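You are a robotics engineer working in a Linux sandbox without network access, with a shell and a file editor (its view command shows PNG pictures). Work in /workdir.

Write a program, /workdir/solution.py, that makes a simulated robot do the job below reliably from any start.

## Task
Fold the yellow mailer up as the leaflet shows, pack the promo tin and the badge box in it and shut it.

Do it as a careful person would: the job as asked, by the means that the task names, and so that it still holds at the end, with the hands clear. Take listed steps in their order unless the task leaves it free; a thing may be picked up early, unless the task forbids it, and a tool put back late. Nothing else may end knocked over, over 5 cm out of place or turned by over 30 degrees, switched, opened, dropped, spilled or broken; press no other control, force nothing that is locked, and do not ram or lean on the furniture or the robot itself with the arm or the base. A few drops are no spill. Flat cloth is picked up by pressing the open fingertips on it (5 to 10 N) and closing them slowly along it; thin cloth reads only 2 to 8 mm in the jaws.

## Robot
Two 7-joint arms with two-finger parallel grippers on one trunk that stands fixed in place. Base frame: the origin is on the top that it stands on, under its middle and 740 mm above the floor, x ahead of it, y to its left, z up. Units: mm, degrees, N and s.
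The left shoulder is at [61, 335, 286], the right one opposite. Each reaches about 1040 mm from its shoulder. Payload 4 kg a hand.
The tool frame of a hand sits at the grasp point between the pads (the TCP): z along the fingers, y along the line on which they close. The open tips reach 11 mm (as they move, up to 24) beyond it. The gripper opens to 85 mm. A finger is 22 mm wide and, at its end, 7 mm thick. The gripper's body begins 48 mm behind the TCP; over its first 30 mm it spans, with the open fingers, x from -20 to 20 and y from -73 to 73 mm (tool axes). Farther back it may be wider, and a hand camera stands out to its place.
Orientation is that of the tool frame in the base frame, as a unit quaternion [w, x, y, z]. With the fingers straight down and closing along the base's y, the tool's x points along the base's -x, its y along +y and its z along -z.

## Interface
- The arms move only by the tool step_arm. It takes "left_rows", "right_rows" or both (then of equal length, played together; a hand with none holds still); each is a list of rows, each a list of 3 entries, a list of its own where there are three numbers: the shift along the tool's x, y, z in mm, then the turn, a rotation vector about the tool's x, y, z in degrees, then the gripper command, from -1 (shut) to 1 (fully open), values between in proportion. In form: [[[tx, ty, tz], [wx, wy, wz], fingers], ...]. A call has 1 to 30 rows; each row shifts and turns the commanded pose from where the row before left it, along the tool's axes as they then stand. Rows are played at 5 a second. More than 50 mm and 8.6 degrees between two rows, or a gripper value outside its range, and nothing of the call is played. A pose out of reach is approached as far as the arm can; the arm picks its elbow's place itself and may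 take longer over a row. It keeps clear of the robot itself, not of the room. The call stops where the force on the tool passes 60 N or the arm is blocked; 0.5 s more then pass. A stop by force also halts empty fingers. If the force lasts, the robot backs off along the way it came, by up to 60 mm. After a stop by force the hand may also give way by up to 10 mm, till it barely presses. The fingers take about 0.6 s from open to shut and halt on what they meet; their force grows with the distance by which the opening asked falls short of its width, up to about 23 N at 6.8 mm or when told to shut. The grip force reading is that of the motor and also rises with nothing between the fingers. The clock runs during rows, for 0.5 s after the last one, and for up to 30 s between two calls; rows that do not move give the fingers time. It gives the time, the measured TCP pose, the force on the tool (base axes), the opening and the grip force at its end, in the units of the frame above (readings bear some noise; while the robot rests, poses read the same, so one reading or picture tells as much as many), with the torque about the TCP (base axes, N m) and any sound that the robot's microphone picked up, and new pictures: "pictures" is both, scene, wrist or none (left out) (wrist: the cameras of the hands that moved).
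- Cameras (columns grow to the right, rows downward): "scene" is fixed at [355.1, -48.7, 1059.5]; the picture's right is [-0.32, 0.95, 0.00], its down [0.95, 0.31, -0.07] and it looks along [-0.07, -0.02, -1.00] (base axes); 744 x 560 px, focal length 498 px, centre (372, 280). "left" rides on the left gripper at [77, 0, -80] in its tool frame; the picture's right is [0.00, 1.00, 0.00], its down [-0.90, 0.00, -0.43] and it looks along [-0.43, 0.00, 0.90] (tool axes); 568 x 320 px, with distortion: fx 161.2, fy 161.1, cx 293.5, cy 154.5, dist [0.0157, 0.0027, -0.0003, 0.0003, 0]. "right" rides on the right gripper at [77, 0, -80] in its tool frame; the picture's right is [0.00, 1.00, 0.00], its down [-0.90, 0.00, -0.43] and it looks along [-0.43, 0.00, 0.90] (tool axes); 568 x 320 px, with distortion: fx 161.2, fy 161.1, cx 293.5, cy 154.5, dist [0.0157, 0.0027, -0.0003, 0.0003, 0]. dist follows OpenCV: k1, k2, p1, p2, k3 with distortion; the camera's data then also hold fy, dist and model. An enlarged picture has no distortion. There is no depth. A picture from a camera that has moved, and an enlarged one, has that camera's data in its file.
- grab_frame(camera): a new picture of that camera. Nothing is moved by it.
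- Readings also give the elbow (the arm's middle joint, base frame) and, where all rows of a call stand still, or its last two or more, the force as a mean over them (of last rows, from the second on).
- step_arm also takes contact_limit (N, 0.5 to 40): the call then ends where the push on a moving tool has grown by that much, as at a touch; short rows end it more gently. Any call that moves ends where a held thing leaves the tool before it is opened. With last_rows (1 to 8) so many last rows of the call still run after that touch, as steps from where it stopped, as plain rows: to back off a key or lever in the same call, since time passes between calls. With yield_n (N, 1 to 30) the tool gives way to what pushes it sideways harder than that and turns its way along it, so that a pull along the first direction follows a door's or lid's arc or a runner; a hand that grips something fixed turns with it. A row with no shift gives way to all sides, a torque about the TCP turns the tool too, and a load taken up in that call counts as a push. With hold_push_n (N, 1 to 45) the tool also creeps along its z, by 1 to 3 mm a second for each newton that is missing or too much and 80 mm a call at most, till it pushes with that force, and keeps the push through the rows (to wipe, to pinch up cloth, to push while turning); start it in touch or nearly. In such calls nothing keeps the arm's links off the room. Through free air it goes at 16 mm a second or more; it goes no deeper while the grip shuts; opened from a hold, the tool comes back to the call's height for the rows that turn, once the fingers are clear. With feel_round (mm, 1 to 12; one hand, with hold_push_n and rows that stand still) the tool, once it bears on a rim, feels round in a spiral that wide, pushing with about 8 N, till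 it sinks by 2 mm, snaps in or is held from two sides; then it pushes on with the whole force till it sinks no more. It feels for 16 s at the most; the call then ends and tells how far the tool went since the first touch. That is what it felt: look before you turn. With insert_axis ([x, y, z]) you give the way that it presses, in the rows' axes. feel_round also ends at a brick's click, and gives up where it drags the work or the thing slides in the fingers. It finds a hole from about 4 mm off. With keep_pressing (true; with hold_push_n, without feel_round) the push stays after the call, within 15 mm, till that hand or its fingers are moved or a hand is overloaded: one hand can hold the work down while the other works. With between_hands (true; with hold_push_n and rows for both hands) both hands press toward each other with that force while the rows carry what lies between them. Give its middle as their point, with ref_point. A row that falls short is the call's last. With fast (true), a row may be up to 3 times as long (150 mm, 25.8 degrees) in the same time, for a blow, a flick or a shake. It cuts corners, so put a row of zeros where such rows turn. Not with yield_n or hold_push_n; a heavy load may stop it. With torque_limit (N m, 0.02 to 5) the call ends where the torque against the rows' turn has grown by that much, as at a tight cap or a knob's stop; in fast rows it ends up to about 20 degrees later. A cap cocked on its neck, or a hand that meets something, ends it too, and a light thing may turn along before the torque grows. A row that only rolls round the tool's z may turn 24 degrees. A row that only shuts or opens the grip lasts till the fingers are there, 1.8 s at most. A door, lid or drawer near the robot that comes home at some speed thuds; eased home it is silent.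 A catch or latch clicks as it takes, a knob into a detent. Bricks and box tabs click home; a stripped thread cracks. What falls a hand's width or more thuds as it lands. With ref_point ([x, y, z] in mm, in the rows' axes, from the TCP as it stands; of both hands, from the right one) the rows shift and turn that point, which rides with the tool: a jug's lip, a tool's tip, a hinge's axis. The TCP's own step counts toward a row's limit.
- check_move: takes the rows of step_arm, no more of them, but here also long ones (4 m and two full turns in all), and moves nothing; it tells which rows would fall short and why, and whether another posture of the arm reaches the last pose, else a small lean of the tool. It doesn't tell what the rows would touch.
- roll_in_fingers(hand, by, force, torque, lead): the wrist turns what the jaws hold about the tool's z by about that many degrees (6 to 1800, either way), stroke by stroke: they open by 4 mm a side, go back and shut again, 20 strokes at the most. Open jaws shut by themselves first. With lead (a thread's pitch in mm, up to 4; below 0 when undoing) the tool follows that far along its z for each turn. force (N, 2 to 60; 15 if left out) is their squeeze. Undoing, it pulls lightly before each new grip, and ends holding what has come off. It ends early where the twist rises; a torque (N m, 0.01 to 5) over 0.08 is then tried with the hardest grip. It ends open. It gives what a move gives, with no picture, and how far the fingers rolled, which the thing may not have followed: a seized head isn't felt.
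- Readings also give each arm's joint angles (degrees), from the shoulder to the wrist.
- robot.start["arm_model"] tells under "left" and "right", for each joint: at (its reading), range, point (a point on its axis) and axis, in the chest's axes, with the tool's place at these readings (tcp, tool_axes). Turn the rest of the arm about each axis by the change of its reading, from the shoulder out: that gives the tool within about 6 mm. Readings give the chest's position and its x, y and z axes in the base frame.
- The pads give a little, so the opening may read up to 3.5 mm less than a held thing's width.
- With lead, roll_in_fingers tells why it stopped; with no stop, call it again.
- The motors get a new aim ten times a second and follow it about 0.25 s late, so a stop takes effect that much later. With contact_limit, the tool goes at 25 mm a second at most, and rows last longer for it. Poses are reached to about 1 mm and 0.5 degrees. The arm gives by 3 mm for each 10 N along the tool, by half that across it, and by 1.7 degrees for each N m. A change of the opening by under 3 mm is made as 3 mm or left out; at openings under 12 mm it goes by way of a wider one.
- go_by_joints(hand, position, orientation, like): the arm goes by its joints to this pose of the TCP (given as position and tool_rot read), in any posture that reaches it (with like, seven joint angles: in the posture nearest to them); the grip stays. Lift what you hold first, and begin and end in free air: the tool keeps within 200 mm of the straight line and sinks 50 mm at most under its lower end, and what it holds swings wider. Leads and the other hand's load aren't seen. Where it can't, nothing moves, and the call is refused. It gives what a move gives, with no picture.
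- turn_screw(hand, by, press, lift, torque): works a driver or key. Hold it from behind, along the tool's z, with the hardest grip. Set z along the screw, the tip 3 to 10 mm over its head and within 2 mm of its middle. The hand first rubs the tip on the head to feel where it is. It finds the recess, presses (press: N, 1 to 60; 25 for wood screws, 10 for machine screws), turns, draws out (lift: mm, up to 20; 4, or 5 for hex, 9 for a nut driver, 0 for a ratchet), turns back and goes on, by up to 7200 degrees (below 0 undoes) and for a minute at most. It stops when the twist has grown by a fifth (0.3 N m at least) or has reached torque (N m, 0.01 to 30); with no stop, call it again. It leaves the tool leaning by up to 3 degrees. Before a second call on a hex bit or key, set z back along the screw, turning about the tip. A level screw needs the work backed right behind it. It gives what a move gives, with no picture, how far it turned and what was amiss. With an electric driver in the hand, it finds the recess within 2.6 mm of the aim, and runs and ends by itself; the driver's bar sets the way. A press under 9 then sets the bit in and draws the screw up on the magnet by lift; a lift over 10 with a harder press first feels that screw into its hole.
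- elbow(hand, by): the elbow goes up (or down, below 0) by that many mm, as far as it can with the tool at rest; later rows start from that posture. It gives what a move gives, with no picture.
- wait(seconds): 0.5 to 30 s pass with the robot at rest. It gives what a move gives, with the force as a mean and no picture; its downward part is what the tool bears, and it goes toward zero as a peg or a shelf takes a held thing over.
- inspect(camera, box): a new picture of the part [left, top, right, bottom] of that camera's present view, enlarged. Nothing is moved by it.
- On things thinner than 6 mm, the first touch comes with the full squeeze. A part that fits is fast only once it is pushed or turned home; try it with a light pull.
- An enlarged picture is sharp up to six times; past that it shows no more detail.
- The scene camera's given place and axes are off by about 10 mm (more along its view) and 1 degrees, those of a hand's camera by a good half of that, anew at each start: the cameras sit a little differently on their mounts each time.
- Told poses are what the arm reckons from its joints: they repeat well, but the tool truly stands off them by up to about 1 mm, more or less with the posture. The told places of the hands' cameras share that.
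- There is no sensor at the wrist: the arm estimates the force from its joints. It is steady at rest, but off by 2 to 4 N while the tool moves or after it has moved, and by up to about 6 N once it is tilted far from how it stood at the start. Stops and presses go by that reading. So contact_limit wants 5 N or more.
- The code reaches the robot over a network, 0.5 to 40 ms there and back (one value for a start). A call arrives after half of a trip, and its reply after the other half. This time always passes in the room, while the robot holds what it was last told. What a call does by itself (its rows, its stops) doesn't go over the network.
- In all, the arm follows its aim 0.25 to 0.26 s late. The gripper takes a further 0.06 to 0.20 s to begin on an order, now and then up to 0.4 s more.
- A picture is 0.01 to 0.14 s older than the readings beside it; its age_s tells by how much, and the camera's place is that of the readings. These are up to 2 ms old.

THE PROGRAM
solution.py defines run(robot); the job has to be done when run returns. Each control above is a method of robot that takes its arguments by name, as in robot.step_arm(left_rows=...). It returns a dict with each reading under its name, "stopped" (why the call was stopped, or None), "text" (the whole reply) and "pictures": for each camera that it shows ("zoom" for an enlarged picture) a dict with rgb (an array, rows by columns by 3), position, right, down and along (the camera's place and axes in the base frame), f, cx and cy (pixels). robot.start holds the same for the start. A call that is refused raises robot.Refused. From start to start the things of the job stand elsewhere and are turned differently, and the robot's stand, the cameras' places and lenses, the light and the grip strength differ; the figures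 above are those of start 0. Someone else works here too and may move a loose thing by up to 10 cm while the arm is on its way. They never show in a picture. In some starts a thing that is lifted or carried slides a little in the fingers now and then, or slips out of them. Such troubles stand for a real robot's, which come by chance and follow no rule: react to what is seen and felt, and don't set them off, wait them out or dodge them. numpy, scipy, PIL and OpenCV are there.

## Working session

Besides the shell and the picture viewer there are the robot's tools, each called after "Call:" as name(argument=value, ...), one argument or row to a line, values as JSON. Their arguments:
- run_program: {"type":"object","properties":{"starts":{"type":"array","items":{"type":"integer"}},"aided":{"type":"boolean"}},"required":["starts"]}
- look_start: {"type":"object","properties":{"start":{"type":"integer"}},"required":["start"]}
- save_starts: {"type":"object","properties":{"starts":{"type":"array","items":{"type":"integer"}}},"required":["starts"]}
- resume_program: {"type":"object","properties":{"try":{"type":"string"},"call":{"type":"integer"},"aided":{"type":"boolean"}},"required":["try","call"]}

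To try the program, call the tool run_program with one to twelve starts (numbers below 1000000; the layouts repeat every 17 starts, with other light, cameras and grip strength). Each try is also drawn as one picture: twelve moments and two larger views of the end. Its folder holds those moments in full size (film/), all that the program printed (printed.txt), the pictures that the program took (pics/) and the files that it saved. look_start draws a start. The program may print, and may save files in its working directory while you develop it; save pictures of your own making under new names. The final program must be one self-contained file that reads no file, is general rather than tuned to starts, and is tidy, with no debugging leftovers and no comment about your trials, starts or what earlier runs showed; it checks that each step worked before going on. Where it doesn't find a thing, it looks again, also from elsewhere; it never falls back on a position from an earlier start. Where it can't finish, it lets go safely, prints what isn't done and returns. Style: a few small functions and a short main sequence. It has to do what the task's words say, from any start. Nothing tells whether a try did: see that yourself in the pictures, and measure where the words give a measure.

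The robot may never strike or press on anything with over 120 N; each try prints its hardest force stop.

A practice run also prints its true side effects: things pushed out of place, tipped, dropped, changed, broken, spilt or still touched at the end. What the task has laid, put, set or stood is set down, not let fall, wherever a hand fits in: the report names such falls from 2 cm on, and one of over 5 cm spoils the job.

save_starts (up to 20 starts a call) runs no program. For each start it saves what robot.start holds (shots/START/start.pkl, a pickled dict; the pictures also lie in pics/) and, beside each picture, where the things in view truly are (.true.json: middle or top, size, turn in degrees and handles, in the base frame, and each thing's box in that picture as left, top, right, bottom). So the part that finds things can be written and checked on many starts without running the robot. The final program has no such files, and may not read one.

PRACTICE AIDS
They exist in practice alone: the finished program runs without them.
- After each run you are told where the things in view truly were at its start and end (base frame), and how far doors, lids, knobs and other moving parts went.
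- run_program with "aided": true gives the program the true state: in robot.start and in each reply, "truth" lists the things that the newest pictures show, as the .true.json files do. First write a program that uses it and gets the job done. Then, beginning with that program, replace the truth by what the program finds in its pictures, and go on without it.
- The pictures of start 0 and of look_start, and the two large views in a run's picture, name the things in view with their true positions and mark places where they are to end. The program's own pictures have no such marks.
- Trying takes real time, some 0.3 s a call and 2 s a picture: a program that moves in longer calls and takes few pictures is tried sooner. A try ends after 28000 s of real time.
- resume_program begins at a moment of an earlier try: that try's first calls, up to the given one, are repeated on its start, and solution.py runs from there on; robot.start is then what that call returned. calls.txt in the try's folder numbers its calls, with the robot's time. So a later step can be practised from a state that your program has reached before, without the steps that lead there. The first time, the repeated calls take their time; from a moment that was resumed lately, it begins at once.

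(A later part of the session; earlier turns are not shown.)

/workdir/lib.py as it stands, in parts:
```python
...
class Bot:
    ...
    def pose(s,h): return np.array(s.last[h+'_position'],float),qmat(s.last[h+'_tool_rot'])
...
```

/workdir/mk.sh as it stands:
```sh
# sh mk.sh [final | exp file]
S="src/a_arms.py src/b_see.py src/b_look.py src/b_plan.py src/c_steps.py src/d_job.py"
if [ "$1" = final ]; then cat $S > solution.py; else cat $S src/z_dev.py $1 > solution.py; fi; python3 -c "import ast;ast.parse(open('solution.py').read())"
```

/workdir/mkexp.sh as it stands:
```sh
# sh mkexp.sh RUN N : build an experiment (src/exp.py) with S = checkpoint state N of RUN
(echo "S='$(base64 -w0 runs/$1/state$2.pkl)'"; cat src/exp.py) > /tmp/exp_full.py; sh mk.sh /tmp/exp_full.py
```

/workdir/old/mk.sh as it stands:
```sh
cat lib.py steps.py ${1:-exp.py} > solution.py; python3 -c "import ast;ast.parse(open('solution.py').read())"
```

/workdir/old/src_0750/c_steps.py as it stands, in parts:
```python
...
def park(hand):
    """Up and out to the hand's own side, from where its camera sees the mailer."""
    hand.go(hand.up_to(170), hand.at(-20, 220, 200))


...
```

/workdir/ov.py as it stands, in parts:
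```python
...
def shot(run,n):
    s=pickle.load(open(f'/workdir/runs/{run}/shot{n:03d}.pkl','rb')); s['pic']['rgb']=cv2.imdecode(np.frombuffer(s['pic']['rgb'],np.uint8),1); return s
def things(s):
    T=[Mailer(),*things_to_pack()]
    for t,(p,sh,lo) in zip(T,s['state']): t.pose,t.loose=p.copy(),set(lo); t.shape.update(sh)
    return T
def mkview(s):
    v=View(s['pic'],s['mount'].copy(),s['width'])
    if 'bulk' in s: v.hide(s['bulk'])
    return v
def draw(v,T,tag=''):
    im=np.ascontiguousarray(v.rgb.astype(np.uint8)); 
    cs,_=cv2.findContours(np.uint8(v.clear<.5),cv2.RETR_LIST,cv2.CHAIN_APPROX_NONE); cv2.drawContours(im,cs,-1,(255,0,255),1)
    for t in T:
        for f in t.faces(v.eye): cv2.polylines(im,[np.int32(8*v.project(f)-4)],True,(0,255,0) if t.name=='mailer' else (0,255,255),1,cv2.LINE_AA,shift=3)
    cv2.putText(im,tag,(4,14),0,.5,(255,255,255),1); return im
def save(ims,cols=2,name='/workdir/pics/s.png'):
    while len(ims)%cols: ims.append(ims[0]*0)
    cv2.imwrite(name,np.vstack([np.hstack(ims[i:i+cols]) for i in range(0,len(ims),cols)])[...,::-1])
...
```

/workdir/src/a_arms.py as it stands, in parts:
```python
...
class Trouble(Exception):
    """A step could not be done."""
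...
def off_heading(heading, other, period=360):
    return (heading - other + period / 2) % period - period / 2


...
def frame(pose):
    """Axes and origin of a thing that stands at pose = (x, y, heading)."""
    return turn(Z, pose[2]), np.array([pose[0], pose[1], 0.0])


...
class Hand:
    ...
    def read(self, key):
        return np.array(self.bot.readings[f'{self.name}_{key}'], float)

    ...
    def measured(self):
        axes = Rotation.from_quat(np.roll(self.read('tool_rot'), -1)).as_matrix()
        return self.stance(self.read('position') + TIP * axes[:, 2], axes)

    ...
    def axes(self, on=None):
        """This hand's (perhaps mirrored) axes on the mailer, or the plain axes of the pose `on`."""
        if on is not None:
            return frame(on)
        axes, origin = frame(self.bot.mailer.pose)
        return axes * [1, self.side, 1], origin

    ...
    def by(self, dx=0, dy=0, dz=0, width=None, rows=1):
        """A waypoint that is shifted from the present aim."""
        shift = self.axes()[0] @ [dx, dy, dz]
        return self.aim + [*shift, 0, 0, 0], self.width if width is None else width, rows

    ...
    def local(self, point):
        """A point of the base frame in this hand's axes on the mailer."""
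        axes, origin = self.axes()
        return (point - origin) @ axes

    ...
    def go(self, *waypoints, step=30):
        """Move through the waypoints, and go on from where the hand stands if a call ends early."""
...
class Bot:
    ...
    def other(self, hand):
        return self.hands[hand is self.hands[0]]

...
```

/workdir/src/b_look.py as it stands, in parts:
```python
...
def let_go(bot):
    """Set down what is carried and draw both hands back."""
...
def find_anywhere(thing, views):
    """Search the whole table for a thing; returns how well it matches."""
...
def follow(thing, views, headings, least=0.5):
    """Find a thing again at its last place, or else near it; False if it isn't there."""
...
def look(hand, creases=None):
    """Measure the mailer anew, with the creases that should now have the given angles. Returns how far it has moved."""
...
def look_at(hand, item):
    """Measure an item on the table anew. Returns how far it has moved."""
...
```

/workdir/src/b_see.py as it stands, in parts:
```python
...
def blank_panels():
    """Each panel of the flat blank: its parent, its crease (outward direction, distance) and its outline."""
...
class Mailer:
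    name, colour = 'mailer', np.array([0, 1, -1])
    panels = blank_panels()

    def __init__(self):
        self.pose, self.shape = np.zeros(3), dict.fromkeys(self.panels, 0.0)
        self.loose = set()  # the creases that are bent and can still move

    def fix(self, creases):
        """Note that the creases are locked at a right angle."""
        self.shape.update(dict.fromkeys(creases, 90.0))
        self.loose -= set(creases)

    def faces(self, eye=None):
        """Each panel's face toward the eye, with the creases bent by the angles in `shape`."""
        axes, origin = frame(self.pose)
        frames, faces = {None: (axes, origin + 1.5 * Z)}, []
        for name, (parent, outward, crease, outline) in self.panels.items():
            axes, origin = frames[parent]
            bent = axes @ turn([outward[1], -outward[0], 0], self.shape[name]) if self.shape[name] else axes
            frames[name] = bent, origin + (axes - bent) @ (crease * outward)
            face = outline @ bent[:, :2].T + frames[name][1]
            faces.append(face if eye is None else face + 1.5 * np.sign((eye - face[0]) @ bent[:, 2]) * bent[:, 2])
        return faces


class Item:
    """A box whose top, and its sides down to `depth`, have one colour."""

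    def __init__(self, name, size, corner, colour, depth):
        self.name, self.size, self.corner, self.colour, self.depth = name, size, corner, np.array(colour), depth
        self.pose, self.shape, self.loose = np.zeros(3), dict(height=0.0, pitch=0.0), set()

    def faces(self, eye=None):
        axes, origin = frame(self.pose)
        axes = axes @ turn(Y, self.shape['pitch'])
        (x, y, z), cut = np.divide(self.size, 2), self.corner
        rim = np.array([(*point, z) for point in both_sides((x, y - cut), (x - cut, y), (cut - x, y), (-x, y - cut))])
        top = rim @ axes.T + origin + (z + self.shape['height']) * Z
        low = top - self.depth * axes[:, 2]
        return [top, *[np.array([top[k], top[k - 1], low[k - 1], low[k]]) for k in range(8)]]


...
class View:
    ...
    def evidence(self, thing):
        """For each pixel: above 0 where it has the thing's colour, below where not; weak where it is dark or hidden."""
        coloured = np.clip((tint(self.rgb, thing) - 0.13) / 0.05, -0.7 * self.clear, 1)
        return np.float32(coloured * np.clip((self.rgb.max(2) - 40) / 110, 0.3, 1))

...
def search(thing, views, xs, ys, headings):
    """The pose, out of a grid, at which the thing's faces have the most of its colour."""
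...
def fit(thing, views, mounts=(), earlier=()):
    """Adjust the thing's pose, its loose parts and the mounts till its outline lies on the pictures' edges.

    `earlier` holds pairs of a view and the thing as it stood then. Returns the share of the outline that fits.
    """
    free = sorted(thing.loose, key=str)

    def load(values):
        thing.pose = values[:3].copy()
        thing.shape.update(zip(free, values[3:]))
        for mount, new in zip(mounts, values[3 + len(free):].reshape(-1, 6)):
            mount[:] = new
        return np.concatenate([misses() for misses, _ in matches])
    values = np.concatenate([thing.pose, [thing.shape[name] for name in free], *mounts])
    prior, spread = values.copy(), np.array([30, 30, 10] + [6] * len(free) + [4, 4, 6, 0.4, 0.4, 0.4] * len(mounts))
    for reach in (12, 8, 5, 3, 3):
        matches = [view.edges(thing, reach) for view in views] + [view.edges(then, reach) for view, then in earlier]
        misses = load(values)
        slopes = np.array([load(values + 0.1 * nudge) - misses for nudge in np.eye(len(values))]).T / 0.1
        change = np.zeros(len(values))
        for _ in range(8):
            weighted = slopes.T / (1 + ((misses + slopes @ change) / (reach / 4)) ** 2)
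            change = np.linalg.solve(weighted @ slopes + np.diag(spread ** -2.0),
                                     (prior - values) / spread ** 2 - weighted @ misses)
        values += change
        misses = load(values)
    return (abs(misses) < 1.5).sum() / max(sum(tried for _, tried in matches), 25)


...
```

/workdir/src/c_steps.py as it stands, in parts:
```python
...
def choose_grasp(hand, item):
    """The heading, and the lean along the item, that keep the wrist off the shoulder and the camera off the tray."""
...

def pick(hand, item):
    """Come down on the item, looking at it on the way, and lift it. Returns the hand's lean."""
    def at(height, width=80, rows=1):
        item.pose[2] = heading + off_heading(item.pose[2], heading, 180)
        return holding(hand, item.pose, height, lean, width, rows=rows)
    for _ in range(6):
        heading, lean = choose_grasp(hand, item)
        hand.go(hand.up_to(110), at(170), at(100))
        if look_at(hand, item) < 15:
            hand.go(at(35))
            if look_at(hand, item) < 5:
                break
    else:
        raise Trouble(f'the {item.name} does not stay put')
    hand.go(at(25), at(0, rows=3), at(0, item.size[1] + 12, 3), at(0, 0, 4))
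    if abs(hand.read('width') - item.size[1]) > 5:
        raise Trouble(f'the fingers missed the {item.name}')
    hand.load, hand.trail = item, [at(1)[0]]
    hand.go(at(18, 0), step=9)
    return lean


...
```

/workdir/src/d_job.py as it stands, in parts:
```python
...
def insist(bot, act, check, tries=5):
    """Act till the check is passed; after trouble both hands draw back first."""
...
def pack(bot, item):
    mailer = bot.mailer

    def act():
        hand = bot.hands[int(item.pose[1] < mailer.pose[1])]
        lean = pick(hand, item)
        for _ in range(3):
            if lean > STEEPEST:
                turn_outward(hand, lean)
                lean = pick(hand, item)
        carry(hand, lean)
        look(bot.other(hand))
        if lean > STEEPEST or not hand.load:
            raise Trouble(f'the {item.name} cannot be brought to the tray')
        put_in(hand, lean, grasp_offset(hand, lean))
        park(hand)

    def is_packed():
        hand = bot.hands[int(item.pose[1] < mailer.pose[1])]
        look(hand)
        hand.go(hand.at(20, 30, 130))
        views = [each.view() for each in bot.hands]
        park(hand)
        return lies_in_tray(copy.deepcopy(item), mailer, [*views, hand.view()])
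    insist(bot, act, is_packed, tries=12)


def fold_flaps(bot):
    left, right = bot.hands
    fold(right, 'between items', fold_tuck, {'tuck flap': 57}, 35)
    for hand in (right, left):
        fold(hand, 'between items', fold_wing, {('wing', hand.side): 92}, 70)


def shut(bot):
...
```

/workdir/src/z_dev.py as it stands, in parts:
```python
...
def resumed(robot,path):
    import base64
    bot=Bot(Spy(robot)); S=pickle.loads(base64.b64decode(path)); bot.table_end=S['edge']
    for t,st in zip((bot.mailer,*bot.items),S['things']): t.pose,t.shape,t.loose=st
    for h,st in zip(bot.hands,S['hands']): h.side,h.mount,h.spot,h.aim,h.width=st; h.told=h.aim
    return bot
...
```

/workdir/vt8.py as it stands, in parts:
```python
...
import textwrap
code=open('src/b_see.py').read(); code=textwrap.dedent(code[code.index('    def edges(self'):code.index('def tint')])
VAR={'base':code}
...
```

View /workdir/pics/s.png

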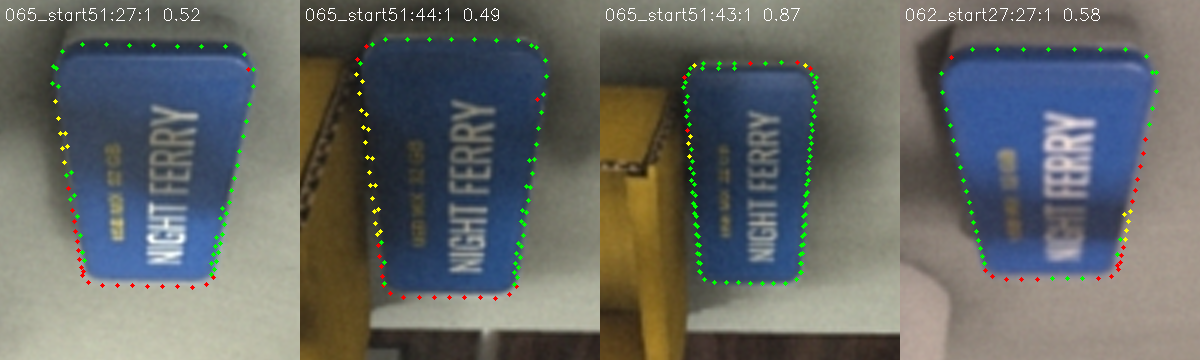

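```bash
cd /workdir && grep -l "mailer has moved" runs/0[56]*/log.txt; python3 - <<'E'
def sub(f,a,b):
    s=open(f).read(); assert s.count(a)==1,(f,a,s.count(a)); open(f,'w').write(s.replace(a,b))
sub('src/b_see.py',"""    return (abs(misses) < 1.5).sum() /""","""    tolerance = max(1.5, 350 / np.linalg.norm(views[0].eye - frame(thing.pose)[1]))
    return (abs(misses) < tolerance).sum() /""")
sub('src/c_steps.py',"""def pick(hand, item):""",'''def slide_tray(hand, shift):
    """Draw the tray sideways with a finger that reaches into it, above the items."""
    def at(y, z=40):
        return hand.at(-12 + (z - 40) / 4, y * np.sign(shift), z, 0, (12, 0))
    hand.go(at(40, 150), at(40))
    hand.go(at(76 + abs(shift)), step=10)
    hand.bot.mailer.pose[:2] += shift * hand.axes()[0][:2, 1]
    hand.go(at(40), at(40, 150))
    park(hand)
    look(hand)


def make_room(hand, item):
    """If the item lies too close to the tray for the open hand, draw the tray away from it."""
    if hand.local(frame(item.pose)[1])[1] < 180:
        park(hand)
        look_at(hand, item)
        x, y, _ = hand.local(frame(item.pose)[1])
        if y < 90 * (abs(x) < 60):
            raise Trouble(f'the {hand.name} hand cannot get at the {item.name}')
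        if y < 180:
            slide_tray(hand, y - 205)


def pick(hand, item):''')
sub('src/c_steps.py',"""        heading, lean = choose_grasp(hand, item)
""","""        make_room(hand, item)
        heading, lean = choose_grasp(hand, item)
""")
sub('src/d_job.py',"""    mailer = bot.mailer

    def act():
        hand = bot.hands[int(""","""    mailer, place = bot.mailer, frame(bot.mailer.pose)[1]

    def act():
        hand = bot.hands[int(""")
sub('src/d_job.py',"""    insist(bot, act, is_packed, tries=12)
""","""
    def aside():
        return bot.hands[0].local(place)[1]
    insist(bot, act, is_packed, tries=12)
    if abs(aside()) > 40:
        insist(bot, lambda: slide_tray(bot.hands[0], aside()), lambda: abs(aside()) < 40)
""")
E
cat > src/exp.py <<'E'
def run(robot):
    bot=resumed(robot,S); L,R=bot.hands; tin,box=bot.items
    for h in bot.hands: h.aim=h.told=h.measured()
    L.width=0; L.load=tin
    let_go(bot)
    pack(bot,tin); pack(bot,box); fold_flaps(bot); shut(bot)
E
sh mkexp.sh 065_start51 224
cat > vt10.py <<'E'
from ov import *
import glob,os
Q=[]
for f in sorted(glob.glob('runs/06[125]_*/shot0[2-4]*.pkl')):
    s=pickle.load(open(f,'rb'))
    if s['tag']!='look_at': continue
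    s=shot(f.split('/')[1],int(f[-7:-4])); k=1 if s['hand']=='left' else 2; m=things(s)[k]; t=s['truth'].get(m.name)
    m.pose=np.array([*t['centre'][:2],t['yaw']-90.])+[2,2,2]; m.shape=dict(height=0.,pitch=0.); m.loose=set()
    Q.append((round(fit(m,[mkview(s)]),2),f[5:],k))
print(len(Q),sorted(Q)[:12])
E
python3 vt10.py
```

```text
runs/061_start27/log.txt
84 [(np.float64(0.0), '065_start51/shot034.pkl', 1), (np.float64(0.7), '062_start52/shot037.pkl', 1), (np.float64(0.74), '065_start51/shot044.pkl', 1), (np.float64(0.82), '062_start27/shot027.pkl', 1), (np.float64(0.82), '062_start60/shot036.pkl', 2), (np.float64(0.84), '062_start51/shot027.pkl', 1), (np.float64(0.86), '062_start59/shot027.pkl', 1), (np.float64(0.87), '065_start51/shot042.pkl', 1), (np.float64(0.88), '065_start51/shot027.pkl', 1), (np.float64(0.9), '062_start52/shot030.pkl', 1), (np.float64(0.9), '062_start52/shot042.pkl', 1), (np.float64(0.92), '062_start52/shot027.pkl', 1)]
```

Call:
resume_program(
  try="065_start51",
  call=236,
  aided=true,
)

```text
start 51: the program ran to its end; ended at 873 s after 195 calls; force stops 0; side effects: none; picture: runs/066_start51/film.png
truly, at the start (base frame, mm): yellow mailer middle [261.0, -49.0, 2.0], turned 74.0 degrees; promo tin middle [220.0, 252.0, 10.0], turned -65.0 degrees; yellow mailer inside top [257.0, -48.0, 3.0], turned 74.0 degrees; badge box middle [319.0, -318.0, 10.0], turned 88.0 degrees; yellow mailer left front ear middle [315.0, -185.0, 2.0], turned to -0.0 degrees (shut 90.0, open 0.0); yellow mailer right front ear middle [379.0, 38.0, 2.0], turned to -0.0 degrees (shut 90.0, open 0.0); yellow mailer right wall top middle [305.0, 105.0, 2.0], turned to 0.0 degrees (shut 90.0, open 0.0); yellow mailer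 right inner wall middle [315.0, 137.0, 2.0], turned to 0.0 degrees (shut 90.0, open 0.0); yellow mailer right outer wall middle [296.0, 71.0, 2.0], turned to -0.0 degrees (shut 90.0, open 0.0); yellow mailer front wall middle [348.0, -74.0, 2.0], turned to 0.0 degrees (shut 90.0, open 0.0); yellow mailer left inner wall middle [207.0, -236.0, 2.0], turned to 0.0 degrees (shut 90.0, open 0.0); yellow mailer left wall top middle [217.0, -203.0, 2.0], turned to 0.0 degrees (shut 90.0, open 0.0); yellow mailer left outer wall middle [226.0, -169.0, 2.0], turned to -0.0 degrees (shut 90.0, open 0.0); yellow mailer right back ear middle [207.0, 87.0, 2.0], turned to 0.0 degrees (shut 90.0, open 0.0)
truly, at the end (base frame, mm): yellow mailer middle [328.0, 7.0, 2.0], turned -86.0 degrees; promo tin middle [326.0, 49.0, 13.0], turned -87.0 degrees; yellow mailer inside top [332.0, 8.0, 3.0], turned -86.0 degrees; badge box middle [331.0, -36.0, 13.0], turned -84.0 degrees; yellow mailer right wall top middle [334.0, -83.0, 64.0], turned to 92.4 degrees (shut 90.0, open 0.0); yellow mailer left wall top middle [322.0, 97.0, 64.0], turned to 92.0 degrees (shut 90.0, open 0.0); yellow mailer right outer wall middle [334.0, -86.0, 33.0], turned to 89.6 degrees (shut 90.0, open 0.0); yellow mailer left outer wall middle [322.0, 101.0, 33.0], turned to 89.6 degrees (shut 90.0, open 0.0); yellow mailer right lid wing middle [334.0, -74.0, 39.0], turned to 90.7 degrees (shut 90.0, open 0.0); yellow mailer right back ear middle [366.0, -80.0, 31.0], turned to 89.5 degrees (shut 90.0, open 0.0); yellow mailer left lid wing middle [323.0, 88.0, 39.0], turned to 92.3 degrees (shut 90.0, open 0.0); yellow mailer right inner wall middle [333.0, -79.0, 33.0], turned to 86.9 degrees (shut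 90.0, open 0.0); yellow mailer left inner wall middle [322.0, 94.0, 33.0], turned to 87.3 degrees (shut 90.0, open 0.0); yellow mailer lid middle [328.0, 7.0, 62.0], turned to 91.2 degrees (shut 90.0, open 0.0); green patch lead middle [293.0, 390.0, 3.0]; yellow mailer back wall middle [386.0, 11.0, 33.0], turned to 91.0 degrees (shut 90.0, open 0.0)
truly, parts that move: yellow mailer left front ear turns from 90 (shut) to 0 (open) degrees: -0 at the start, -0 to 171.9 on the way, 89.5 at the end; yellow mailer right front ear turns from 90 (shut) to 0 (open) degrees: -0 at the start, -0 to 171 on the way, 89.5 at the end; yellow mailer right wall top turns from 90 (shut) to 0 (open) degrees: 0 at the start, 0 to 94.1 on the way, 92.4 at the end; yellow mailer right inner wall turns from 90 (shut) to 0 (open) degrees: 0 at the start, 0 to 104.4 on the way, 86.9 at the end; yellow mailer right outer wall turns from 90 (shut) to 0 (open) degrees: -0 at the start, -0.1 to 103.4 on the way, 89.6 at the end; yellow mailer front wall turns from 90 (shut) to 0 (open) degrees: 0 at the start, 0 to 115.1 on the way, 89.3 at the end; yellow mailer left inner wall turns from 90 (shut) to 0 (open) degrees: 0 at the start, 0 to 107.7 on the way, 87.3 at the end; yellow mailer left wall top turns from 90 (shut) to 0 (open) degrees: 0 at the start, 0 to 94 on the way, 92 at the end
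```

```bash
cd /workdir && cut -c1-170 runs/066_start51/log.txt | head -60
```

```text
LET GO None
#1 put_back+9 L[7.8 87.1 108.2] F[3.6 -0.9 -1.1]    bw=89 fw=89 lbe=90 lfe=90 liw=86 low=90 lwt=93 rwt=94 
#2 park+5 L[-19.7 220.5 200.2] F[1.7 0.8 -1.3]  E[-0.3 0.5 0.5 -0.2 0.0 -0.0]  rbe=90 rfe=90 riw=86 row=90 
#3 park+5 R[-20.9 219.9 199.6] F[-0.0 -0.3 -0.7]  E[0.8 0.2 -0.1 0.2 -0.2 -0.0]   
CHECKPOINT 3 pack
#4 park+5 L[-20.2 219.3 198.9] F[1.4 0.1 0.1]  E[0.3 -0.7 -0.8 -0.0 -0.1 -0.1]   
== #5 shot0 promo tin q0.17 err[5.1 -36.4 15.8]
== #5 shot0 promo tin q0.17 err[5.1 -36.4 15.8]
== #5 shot0 promo tin q0.00 err[125.0 89.1 -51.1]
LET GO None
#6 park+5 L[-19.4 219.9 199.8] F[1.0 -0.7 -1.3]  E[-0.6 -0.1 0.1 -0.0 -0.1 -0.1]   
#7 park+5 R[-19.0 220.6 199.4] F[-0.4 0.8 -0.2]  E[-1.0 -0.6 -0.3 0.1 -0.2 -0.0]   
#8 look_round+3 L[-20.5 220.6 310.5] F[1.8 -0.7 -3.0]     
#9 overview+4 L[64.2 -11.3 309.5] F[1.4 0.1 -0.3]     
#11 overview+4 L[40.8 -42.5 310.0] F[1.3 2.4 -1.9]     
#13 overview+4 L[61.7 209.4 310.3] F[-1.0 -0.8 -0.9]     
== #14 shot3 promo tin q0.58 err[-1.4 -0.5 -0.3]
== #14 shot3 promo tin q0.58 err[-1.4 -0.4 -0.2]
#16 park+5 L[-20.0 220.3 200.1] F[2.5 -0.8 0.3]  E[0.0 0.3 0.4 0.1 -0.2 -0.0]   
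#17 slide_tray+4 L[-12.4 -39.1 38.9] F[0.9 -0.3 -3.1]     
   JUMP yellow mailer [325.0, 5.0, 2.0] -87.0 -> [329.0, -55.0, 2.0] -87.0
   ! t548.0  left hand out of reach, approached as far as the arm can: row 10 (row 10: the arm would meet the other arm; short by 4.0 mm and 0.0 degrees)
   ! t550.3  left hand out of reach, approached as far as the arm can: row 1
   ! t551.3  left hand out of reach, approached as far as the arm can: row 2 (row 2: the arm would meet the other arm; short by 10.0 mm and 0.0 degrees)
   ! t552.1  left hand out of reach, approached as far as the arm can: row 1
   ! t552.8  left hand out of reach, approached as far as the arm can: row 1 (row 1: the arm would meet the other arm; short by 6.0 mm and 0.0 degrees)
   ! t553.6  left hand out of reach, approached as far as the arm can: row 1
   ! t554.3  left hand out of reach, approached as far as the arm can: row 1 (row 1: the arm would meet the other arm; short by 5.0 mm and 0.0 degrees)
   ! t555.1  left hand out of reach, approached as far as the arm can: row 1
   ! t555.8  left hand out of reach, approached as far as the arm can: row 1 (row 1: the arm would meet the other arm; short by 5.0 mm and 0.0 degrees)
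   ! t556.6  left hand out of reach, approached as far as the arm can: row 1
   ! t557.3  left hand out of reach, approached as far as the arm can: row 1 (row 1: the arm would meet the other arm; short by 5.0 mm and 0.0 degrees)
   ! t558.1  left hand out of reach, approached as far as the arm can: row 1
#29 slide_tray+5 L[-12.8 -135.6 39.7] F[0.1 -1.3 -2.5]   TROUBLE M[-2,63,2|-0|0] 
LET GO Trouble('the left hand does not get on')
   JUMP yellow mailer [329.0, -58.0, 2.0] -87.0 -> [330.0, -72.0, 2.0] -87.0
#30 let_go+11 L[-12.7 -135.8 39.8] F[0.1 0.6 -0.7] w25.0    M[-2,77,2|-0|0] 
#31 let_go+12 L[6.3 -135.6 128.3] F[0.8 0.7 -1.3] w25.0    M[-2,77,2|-0|0] 
#32 park+5 L[-18.7 221.2 198.4] F[0.9 -1.4 -1.7]  E[-1.4 1.2 -1.3 0.3 0.5 0.5]  M[-2,77,2|-0|0] 
#33 park+5 R[-20.7 219.5 199.4] F[0.2 -0.0 -0.3]  E[0.7 0.6 -0.3 0.1 -0.1 -0.0]  M[-2,77,2|-0|0] 
== #34 shot4 mailer q0.84 err[-2.3 0.2 -0.6] lid-3
#35 is_packed+3 L[19.0 28.6 130.5] F[2.3 -0.3 -2.2]    M[-2,0,2|1|0] 
#38 park+5 L[-20.8 220.2 200.1] F[0.9 -0.7 1.1]  E[0.8 0.2 0.4 0.3 0.3 0.5]  M[-2,0,2|1|0] 
== #39 shot7 promo tin q0.00 err[-31.3 -255.8 -71.0]
== #39 shot7 promo tin q0.00 err[-31.3 -255.8 -71.0]
== #39 shot7 promo tin q0.00 err[-31.3 -255.8 -71.0]
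CHECK FAILED
#41 pick+8 L[7.2 200.0 102.5] F[0.1 0.1 -0.6] w80.3    M[-2,0,2|1|0] 
== #42 shot8 promo tin q1.00 err[-0.6 -0.1 0.4]
#43 pick+10 L[6.9 199.8 37.8] F[0.2 0.0 -0.1] w80.3    M[-2,0,2|1|0] 
== #44 shot9 promo tin q0.95 err[-1.3 -0.7 0.4]
#45 pick+15 L[7.5 199.1 3.1] F[0.6 -0.7 -0.1] w46.0    M[-2,0,2|1|0] 
#46 pick+19 L[7.4 199.1 21.7] F[0.5 1.6 -1.9] w46.0    M[-2,0,2|1|0] 
#48 carry+4 L[25.8 187.0 36.0] F[1.2 0.5 -1.6] w46.0    M[-2,0,2|1|0] 
== #49 shot10 mailer q0.89 err[-1.0 -0.7 -0.7] lid-1
== #50 shot11 promo tin q1.00 inhand[1.3 0.2 0.8] height-2 pitch-0
#51 put_in+6 L[-4.1 43.1 13.9] F[0.8 0.5 -1.0] w46.0     
#52 put_in+7 L[-4.1 43.1 13.9] F[0.9 0.3 -0.6] w57.7     
   ! t602.9  left hand out of reach, approached as far as the arm can: row 3 (row 3: the arm would meet the other arm; short by 9.0 mm and 0.0 degrees)
   ! t605.4  left hand out of reach, approached as far as the arm can: row 1 (row 1: the arm would meet the other arm; short by 8.0 mm and 1.0 degrees)
```

```bash
cd /workdir && cat > /tmp/t2.py <<'E'
import sys; sys.path.insert(0,'/workdir')
from ov import *
s=shot('066_start51',0); v=mkview(s); T=things(s); m=T[1]; last=m.pose.copy()
near=search(m,[v],*(last[:2,None]+np.arange(-120,121,8)),last[2]+np.arange(-90,90,10)); print(last,near)
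m.pose=near; e=v.evidence(m)
save([draw(v,[m]),np.uint8(np.dstack([e*127+128]*3))])
E
python3 /tmp/t2.py; grep -n -E "TROUBLE|LET GO|FAILED|  ! " runs/066_start51/log.txt | tail -n +16 | cut -c1-170 | head -20
```

```text
[ 318.96385775   98.12118137 -180.11777134] [ 438.96385775  218.12118137 -230.11777134]
35:LET GO Trouble('the left hand does not get on')
47:CHECK FAILED
59:   ! t602.9  left hand out of reach, approached as far as the arm can: row 3 (row 3: the arm would meet the other arm; short by 9.0 mm and 0.0 degrees)
60:   ! t605.4  left hand out of reach, approached as far as the arm can: row 1 (row 1: the arm would meet the other arm; short by 8.0 mm and 1.0 degrees)
61:   ! t606.2  left hand out of reach, approached as far as the arm can: row 1
62:   ! t606.9  left hand out of reach, approached as far as the arm can: row 1 (row 1: the arm would meet the other arm; short by 7.0 mm and 1.0 degrees)
63:   ! t607.7  left hand out of reach, approached as far as the arm can: row 1
64:   ! t608.4  left hand out of reach, approached as far as the arm can: row 1 (row 1: the arm would meet the other arm; short by 7.0 mm and 1.0 degrees)
65:   ! t609.2  left hand out of reach, approached as far as the arm can: row 1
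66:   ! t609.9  left hand out of reach, approached as far as the arm can: row 1 (row 1: the arm would meet the other arm; short by 7.0 mm and 1.0 degrees)
67:   ! t610.7  left hand out of reach, approached as far as the arm can: row 1
68:   ! t611.4  left hand out of reach, approached as far as the arm can: row 1 (row 1: the arm would meet the other arm; short by 7.0 mm and 1.0 degrees)
69:   ! t612.2  left hand out of reach, approached as far as the arm can: row 1
70:#64 put_in+9 L[-4.7 34.0 42.4] F[1.1 -1.1 -2.3] w57.7   TROUBLE  J[97, 57, 56, 93, -28, 60, 142]
71:LET GO Trouble('the left hand does not get on')
73:   ! t614.7  left hand out of reach, approached as far as the arm can: row 1 (row 1: the arm would meet the other arm; short by 11.0 mm and 0.0 degrees)
74:   ! t615.5  left hand out of reach, approached as far as the arm can: row 1
75:   ! t616.2  left hand out of reach, approached as far as the arm can: row 1 (row 1: the arm would meet the other arm; short by 11.0 mm and 0.0 degrees)
76:   ! t617.0  left hand out of reach, approached as far as the arm can: row 1
77:   ! t617.7  left hand out of reach, approached as far as the arm can: row 1 (row 1: the arm would meet the other arm; short by 11.0 mm and 0.0 degrees)
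```

View /workdir/pics/s.png

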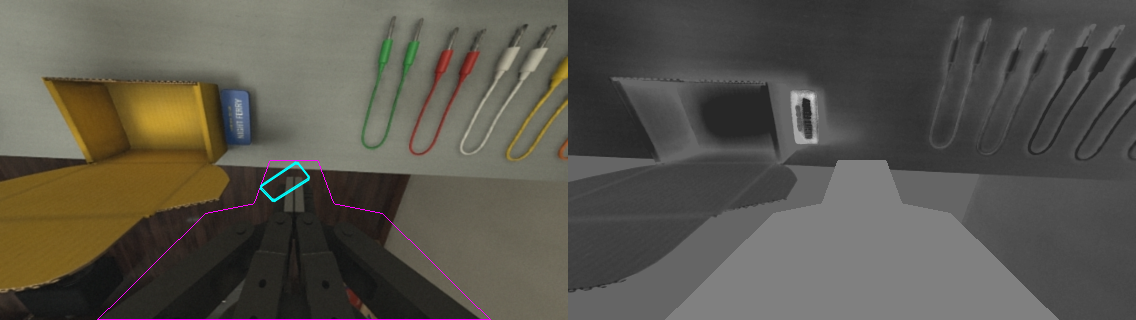

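```bash
cd /workdir && python3 - <<'E'
def sub(f,a,b):
    s=open(f).read(); assert s.count(a)==1,(f,a,s.count(a)); open(f,'w').write(s.replace(a,b))
sub('src/b_see.py',"""    panels = blank_panels()
""","""    plainness = 0.7  # how much a pixel of another colour tells against it
    panels = blank_panels()
""")
sub('src/b_see.py','''down to `depth`, have one colour."""
''','''down to `depth`, have one colour with print on it."""
    plainness = 0.2
''')
sub('src/b_see.py',"-0.7 * self.clear, 1)","-thing.plainness * self.clear, 1)")
sub('src/c_steps.py',"""    hand.go(at(40, 150), at(40))
""","""    other = hand.bot.other(hand)
    other.go(other.by(dy=max(0, -shift)))
    hand.go(at(40, 150), at(40))
""")
sub('src/c_steps.py',"""    hand.go(at(40), at(40, 150))
    park(hand)
""","""    hand.go(at(40), at(40, 150))
    park(hand)
    park(other)
""")
E
cat > vt11.py <<'E'
from ov import *
import glob,os
def err(m,t): return np.round([*(m.pose[:2]-t['centre'][:2]),off_heading(m.pose[2],t['yaw']-90,180)],0)
for pl in (.7,.2):
    Item.plainness=pl; bad=[]; n=0; qs=[]
    for d in sorted(glob.glob('runs/06[125]_*')):
        r=d[5:]; S=[shot(r,k) for k in range(len(glob.glob(d+'/shot*')))][:45]; mounts={s['hand']:s['mount'] for s in S[6:12]}
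        for s in S[:6]: s['mount']=mounts[s['hand']]
        V=[mkview(s) for s in S[:6]]
        for k in (1,2):
            m=things(S[0])[k]; q=find_anywhere(m,V); e=err(m,S[5]['truth'][m.name]); qs.append(q)
            if abs(e).max()>6 or q<.5: bad.append((r,k,round(q,2),e))
        for i,s in enumerate(S):
            if s['tag']=='look_at' or s['tag']=='look' and 20<=i<=23:
                k=1 if s['hand']=='left' else 2; m=things(s)[k]; t=s['truth'][m.name]; v=mkview(s)
                m.pose=np.array([*t['centre'][:2],t['yaw']-90.]); m.shape=dict(height=0.,pitch=0.); m.loose=set()
                if fit(m,[v])<.6: continue
                m.pose=np.array([*t['centre'][:2],t['yaw']-90.])+[40,-45,35]; n+=1
                if not follow(m,[v],range(-90,90,10)) or abs(err(m,t)).max()>8: bad.append((r,i,k))
    print(pl,n,round(min(qs),2),bad)
E
time python3 vt11.py
```

```text
0.7 152 0.83 [('062_start60', 21, 2), ('062_start60', 22, 2), ('062_start60', 23, 2)]
0.2 152 0.83 [('062_start52', 37, 1), ('062_start60', 21, 2), ('062_start60', 22, 2), ('062_start60', 23, 2)]
real	7m45.973s
user	6m52.652s
sys	1m12.952s
```

```bash
cd /workdir && cat > /tmp/t3.py <<'E'
import sys; sys.path.insert(0,'/workdir')
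from ov import *
ims=[]
for r,i,k in (('066_start51',0,1),('062_start52',37,1),('062_start60',21,2),('065_start51',42,1)):
    s=shot(r,i); v=mkview(s); m=things(s)[k]; t=s['truth'][m.name]; P=np.array([*t['centre'][:2],t['yaw']-90.])
    for pl in (.7,.35,.2):
        Item.plainness=pl; m.pose=P+[40,-45,35]; m.shape=dict(height=0.,pitch=0.); m.loose=set(); last=m.pose.copy()
        m.pose=search(m,[v],*(last[:2,None]+np.arange(-120,121,8)),last[2]+np.arange(-90,90,10)); e=(m.pose-P).round(); 
        if pl==.2: ims.append(draw(v,[m]))
        print(r,i,pl,e,round(fit(m,[v]),2),(m.pose-P).round())
save(ims)
E
python3 /tmp/t3.py
```

```text
066_start51 0 0.7 [160.  75. -15.] 0.0 [160.  75. -15.]
066_start51 0 0.35 [-8.  3. -5.] 0.98 [-0. -1. -1.]
066_start51 0 0.2 [-8.  3. -5.] 0.98 [-0. -1. -1.]
062_start52 37 0.7 [ 0.  3. -5.] 0.74 [ 0.  2. -1.]
062_start52 37 0.35 [ 0.  3. -5.] 0.74 [ 0.  2. -1.]
062_start52 37 0.2 [-16.   3. -15.] 0.33 [-15.  -0.  -1.]
062_start60 21 0.7 [-8.  3. 85.] 0.65 [-8.  7. 90.]
062_start60 21 0.35 [-8.  3. 85.] 0.65 [-8.  7. 90.]
062_start60 21 0.2 [-8.  3. 85.] 0.65 [-8.  7. 90.]
065_start51 42 0.7 [ 0. -5.  5.] 0.87 [-1.  1. -0.]
065_start51 42 0.35 [ 0. -5.  5.] 0.87 [-1.  1. -0.]
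065_start51 42 0.2 [ 0. -5.  5.] 0.87 [-1.  1. -0.]
```

View /workdir/pics/s.png

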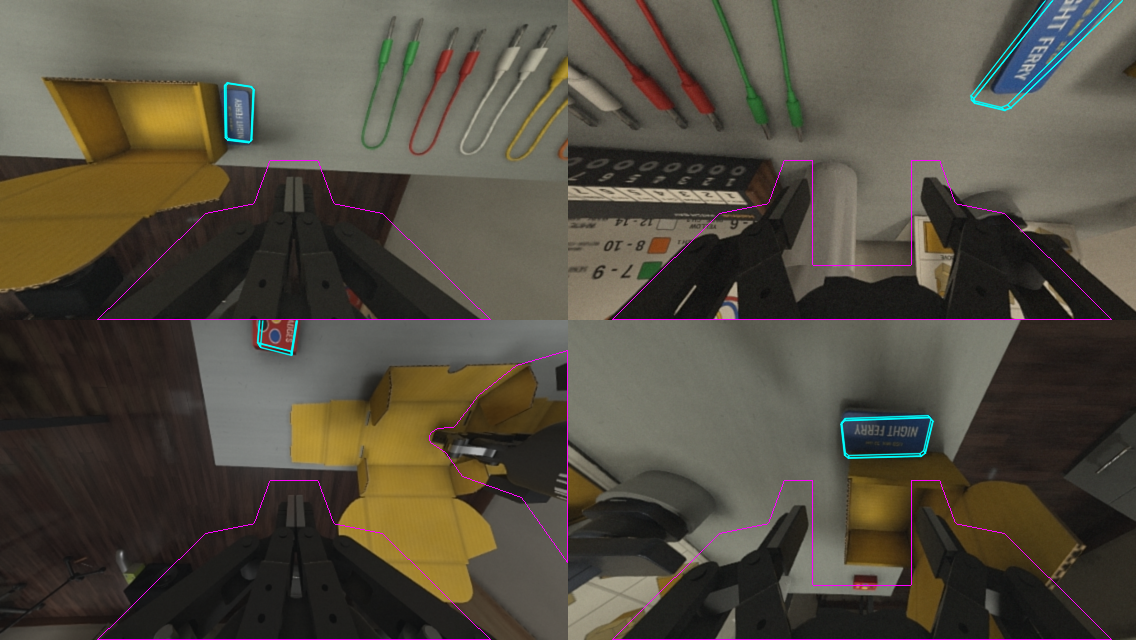

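```bash
cd /workdir && sed -i 's/plainness = 0.2$/plainness = 0.35/' src/b_see.py && sh mkexp.sh 065_start51 224
```

```text
(no output)
```

Call:
resume_program(
  try="065_start51",
  call=236,
  aided=true,
)

```text
start 51: the program ran to its end; ended at 800 s after 130 calls; force stops 0; side effects: none; picture: runs/067_start51/film.png
truly, at the start (base frame, mm): yellow mailer middle [261.0, -49.0, 2.0], turned 74.0 degrees; promo tin middle [220.0, 252.0, 10.0], turned -65.0 degrees; yellow mailer inside top [257.0, -48.0, 3.0], turned 74.0 degrees; badge box middle [319.0, -318.0, 10.0], turned 88.0 degrees; yellow mailer left front ear middle [315.0, -185.0, 2.0], turned to -0.0 degrees (shut 90.0, open 0.0); yellow mailer right front ear middle [379.0, 38.0, 2.0], turned to -0.0 degrees (shut 90.0, open 0.0); yellow mailer right wall top middle [305.0, 105.0, 2.0], turned to 0.0 degrees (shut 90.0, open 0.0); yellow mailer right inner wall middle [315.0, 137.0, 2.0], turned to 0.0 degrees (shut 90.0, open 0.0); yellow mailer right outer wall middle [296.0, 71.0, 2.0], turned to -0.0 degrees (shut 90.0, open 0.0); yellow mailer front wall middle [348.0, -74.0, 2.0], turned to 0.0 degrees (shut 90.0, open 0.0); yellow mailer left inner wall middle [207.0, -236.0, 2.0], turned to 0.0 degrees (shut 90.0, open 0.0); yellow mailer left wall top middle [217.0, -203.0, 2.0], turned to 0.0 degrees (shut 90.0, open 0.0); yellow mailer left outer wall middle [226.0, -169.0, 2.0], turned to -0.0 degrees (shut 90.0, open 0.0); yellow mailer right back ear middle [207.0, 87.0, 2.0], turned to 0.0 degrees (shut 90.0, open 0.0)
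truly, at the end (base frame, mm): yellow mailer middle [326.0, 9.0, 2.0], turned -86.0 degrees; promo tin middle [322.0, 51.0, 13.0], turned -87.0 degrees; yellow mailer inside top [330.0, 9.0, 3.0], turned -86.0 degrees; badge box middle [329.0, -36.0, 13.0], turned -85.0 degrees; yellow mailer right wall top middle [333.0, -81.0, 64.0], turned to 92.4 degrees (shut 90.0, open 0.0); yellow mailer left wall top middle [320.0, 99.0, 64.0], turned to 92.0 degrees (shut 90.0, open 0.0); yellow mailer right outer wall middle [333.0, -84.0, 33.0], turned to 89.6 degrees (shut 90.0, open 0.0); yellow mailer left outer wall middle [320.0, 102.0, 33.0], turned to 89.6 degrees (shut 90.0, open 0.0); yellow mailer right lid wing middle [333.0, -72.0, 39.0], turned to 91.1 degrees (shut 90.0, open 0.0); yellow mailer left lid wing middle [321.0, 90.0, 39.0], turned to 91.2 degrees (shut 90.0, open 0.0); yellow mailer right back ear middle [365.0, -79.0, 31.0], turned to 89.5 degrees (shut 90.0, open 0.0); yellow mailer right inner wall middle [332.0, -77.0, 33.0], turned to 86.9 degrees (shut 90.0, open 0.0); yellow mailer left inner wall middle [320.0, 95.0, 33.0], turned to 87.4 degrees (shut 90.0, open 0.0); yellow mailer lid middle [327.0, 9.0, 62.0], turned to 91.2 degrees (shut 90.0, open 0.0); green patch lead middle [293.0, 390.0, 3.0]; green patch plug middle [184.0, 369.0, 7.0], turned 90.0 degrees
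truly, parts that move: yellow mailer left front ear turns from 90 (shut) to 0 (open) degrees: -0 at the start, -0 to 89.5 on the way, 89.5 at the end; yellow mailer right front ear turns from 90 (shut) to 0 (open) degrees: -0 at the start, -0 to 89.5 on the way, 89.5 at the end; yellow mailer right wall top turns from 90 (shut) to 0 (open) degrees: 0 at the start, 0 to 93.8 on the way, 92.4 at the end; yellow mailer right inner wall turns from 90 (shut) to 0 (open) degrees: 0 at the start, 0 to 86.9 on the way, 86.9 at the end; yellow mailer right outer wall turns from 90 (shut) to 0 (open) degrees: -0 at the start, -0 to 89.6 on the way, 89.6 at the end; yellow mailer front wall turns from 90 (shut) to 0 (open) degrees: 0 at the start, 0 to 89.6 on the way, 89.3 at the end; yellow mailer left inner wall turns from 90 (shut) to 0 (open) degrees: 0 at the start, 0 to 87.5 on the way, 87.4 at the end; yellow mailer left wall top turns from 90 (shut) to 0 (open) degrees: 0 at the start, 0 to 93 on the way, 92 at the end
```

```bash
cd /workdir && cut -c1-150 runs/067_start51/log.txt | grep -v "park+" | head -62
```

```text
LET GO None
#1 put_back+9 L[7.7 86.7 107.3] F[3.5 -0.8 -1.0]    bw=89 fw=89 lbe=90 lfe=90 liw=86 low=90 lwt=93 rwt=94 
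CHECKPOINT 3 pack
== #5 shot0 promo tin q0.19 err[4.3 -36.0 13.6]
== #5 shot0 promo tin q0.19 err[4.3 -36.0 13.6]
== #5 shot0 promo tin q0.96 err[-0.0 -0.8 -0.5]
#6 slide_tray+5 R[-18.8 301.1 199.5] F[1.2 0.2 -0.3]     
#7 slide_tray+6 L[-12.1 -40.0 39.1] F[1.1 -0.6 0.4]    rbe=90 
   JUMP yellow mailer [325.0, 5.0, 2.0] -87.0 -> [330.0, -78.0, 2.0] -86.0
#8 slide_tray+7 L[-12.6 -155.8 38.8] F[2.2 0.5 -0.9]    M[-2,83,2|1|0] 
#9 slide_tray+9 L[15.0 -38.8 148.7] F[1.1 -0.4 -1.8]    M[-2,2,2|1|0] 
== #12 shot1 mailer q0.83 err[-1.4 -0.9 -0.1] lid-3
#14 pick+8 L[1.2 207.2 102.5] F[-0.7 0.3 -0.5] w80.0    M[-1,-1,2|0|0] 
== #15 shot2 promo tin q0.96 err[-0.9 -0.6 0.1]
#16 pick+10 L[2.1 207.9 37.6] F[1.3 0.8 1.0] w80.0    M[-1,-1,2|0|0] 
== #17 shot3 promo tin q0.95 err[-1.6 -0.5 -0.1]
#18 pick+15 L[2.2 207.4 2.5] F[0.4 1.1 1.5] w46.0    M[-1,-1,2|0|0] 
#19 pick+19 L[2.2 207.5 20.5] F[1.6 -0.9 -1.0] w46.0    M[-1,-1,2|0|0] 
#21 carry+4 L[25.7 188.8 35.5] F[1.7 0.0 -1.4] w46.0    M[-1,-1,2|0|0] 
== #22 shot4 mailer q0.83 err[-1.3 -2.0 -0.4] lid-3
== #23 shot5 promo tin q1.00 inhand[0.6 1.0 -0.2] height-2 pitch1
#24 put_in+6 L[-2.1 43.8 13.2] F[1.6 0.2 -0.8] w46.0    M[-1,-2,2|0|0] 
#25 put_in+7 L[-2.1 43.7 13.2] F[1.7 0.1 -0.4] w57.7    M[-1,-2,2|0|0] 
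#26 put_in+9 L[30.7 29.5 132.5] F[2.3 -0.8 -0.9] w57.7    M[-1,-2,2|0|0] 
== #28 shot6 mailer q0.83 err[0.5 -0.5 -0.3] lid-2
#29 is_packed+3 L[19.9 29.4 128.8] F[0.4 1.2 -0.6]     
== #33 shot9 promo tin q0.89 err[1.5 -0.3 -0.3]
CHECKPOINT 33 pack
#34 slide_tray+5 R[-15.9 218.1 199.7] F[1.0 -0.4 -0.3]     
#35 slide_tray+6 L[-10.8 39.2 39.7] F[0.6 0.3 0.1]     
   JUMP yellow mailer [330.0, -78.0, 2.0] -86.0 -> [325.0, 7.0, 2.0] -86.0
   JUMP promo tin [326.0, -36.0, 13.0] -87.0 -> [321.0, 49.0, 13.0] -86.0
#36 slide_tray+7 L[-11.0 158.5 39.4] F[1.0 -1.7 -0.3]    M[-0,-86,2|0|0] 
#37 slide_tray+9 L[16.7 39.0 149.4] F[1.0 0.1 -2.4]    M[-0,-2,2|0|0] 
== #40 shot10 mailer q0.79 err[-2.3 -0.1 0.1] lid-3
CHECKPOINT 40 pack
#42 pick+8 R[26.1 323.2 103.1] F[0.1 -0.0 -1.2] w80.0    M[-2,0,2|-0|0] 
== #43 shot11 badge box q0.98 err[-0.1 -0.3 -0.4]
#44 pick+10 R[26.7 323.6 38.7] F[-0.3 0.1 0.9] w80.0    M[-2,0,2|-0|0] 
== #45 shot12 badge box q1.00 err[-0.2 -0.4 -0.2]
#46 pick+15 R[27.0 324.0 4.0] F[0.4 0.1 0.8] w49.1    M[-2,0,2|-0|0] 
#47 pick+19 R[26.9 324.1 22.1] F[-0.1 -0.4 -1.9] w49.1    M[-2,0,2|-0|0] 
#49 carry+4 R[25.3 188.8 35.9] F[0.5 -0.4 -0.9] w49.1    M[-2,0,2|-0|0] 
== #50 shot13 mailer q0.78 err[-2.3 -0.2 0.0] lid-3
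== #51 shot14 badge box q1.00 inhand[-1.4 0.6 -0.2] height-1 pitch-0
#52 put_in+6 R[-1.7 43.3 14.5] F[0.5 -0.0 0.2] w49.1    M[-2,-0,2|-0|0] 
#53 put_in+7 R[-1.7 43.3 14.5] F[0.7 -0.2 0.4] w62.4    M[-2,-0,2|-0|0] 
#54 put_in+9 R[31.9 30.0 133.0] F[0.8 1.0 -0.3] w62.4    M[-2,-0,2|-0|0] 
== #56 shot15 mailer q0.90 err[1.3 -1.7 0.2] lid-1
#57 is_packed+3 R[20.7 30.6 129.7] F[0.7 0.3 0.5]    M[1,-2,2|-0|0] 
== #61 shot18 badge box q0.95 err[-0.1 -0.5 0.9]
CHECKPOINT 61 fold
#62 hold+7 L[16.7 -1.3 25.3] F[1.8 0.1 -0.5]    M[1,-2,2|-0|0] 
#68 hold+8 L[16.8 -1.2 5.1] F[3.4 2.8 33.6]   bear True M[1,-2,2|-0|0] 
== #69 shot19 mailer q0.82 err[-0.4 -1.9 0.1] lid-3
#71 fold_tuck+5 R[-58.1 48.3 220.9] F[0.6 3.0 -0.6] w3.1 (34)   M[-1,-2,2|-0|0] 
#73 fold_tuck+6 R[-22.6 48.6 199.4] F[1.0 0.4 -0.3] w3.1 (33)   tf=59 M[-1,-2,2|-0|0] 
#74 fold_tuck+7 R[-22.9 159.5 199.7] F[0.5 2.3 -0.3] w24.2 (34)   M[-1,-2,2|-0|0] 
== #76 shot20 mailer q0.93 err[-0.8 -2.5 0.6] lid-1 tf42
CHECKPOINT 76 fold
#77 fold_wing+4 R[-87.4 120.8 121.0] F[0.3 3.2 -0.4] (33)   M[-1,-2,2|-1|0] 
#78 fold_wing+5 R[-29.7 53.1 121.6] F[1.6 4.8 -1.6] (33)   rlw=138 M[-1,-2,2|-1|0] 
```

```bash
cd /workdir
sh mk.sh final && cp -r src old/v068 && awk 'length>120' solution.py | wc -l && wc -l solution.py && grep -n -E "open\(|pickle|truth|log\(" solution.py
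```

```text
0
1277 solution.py
```

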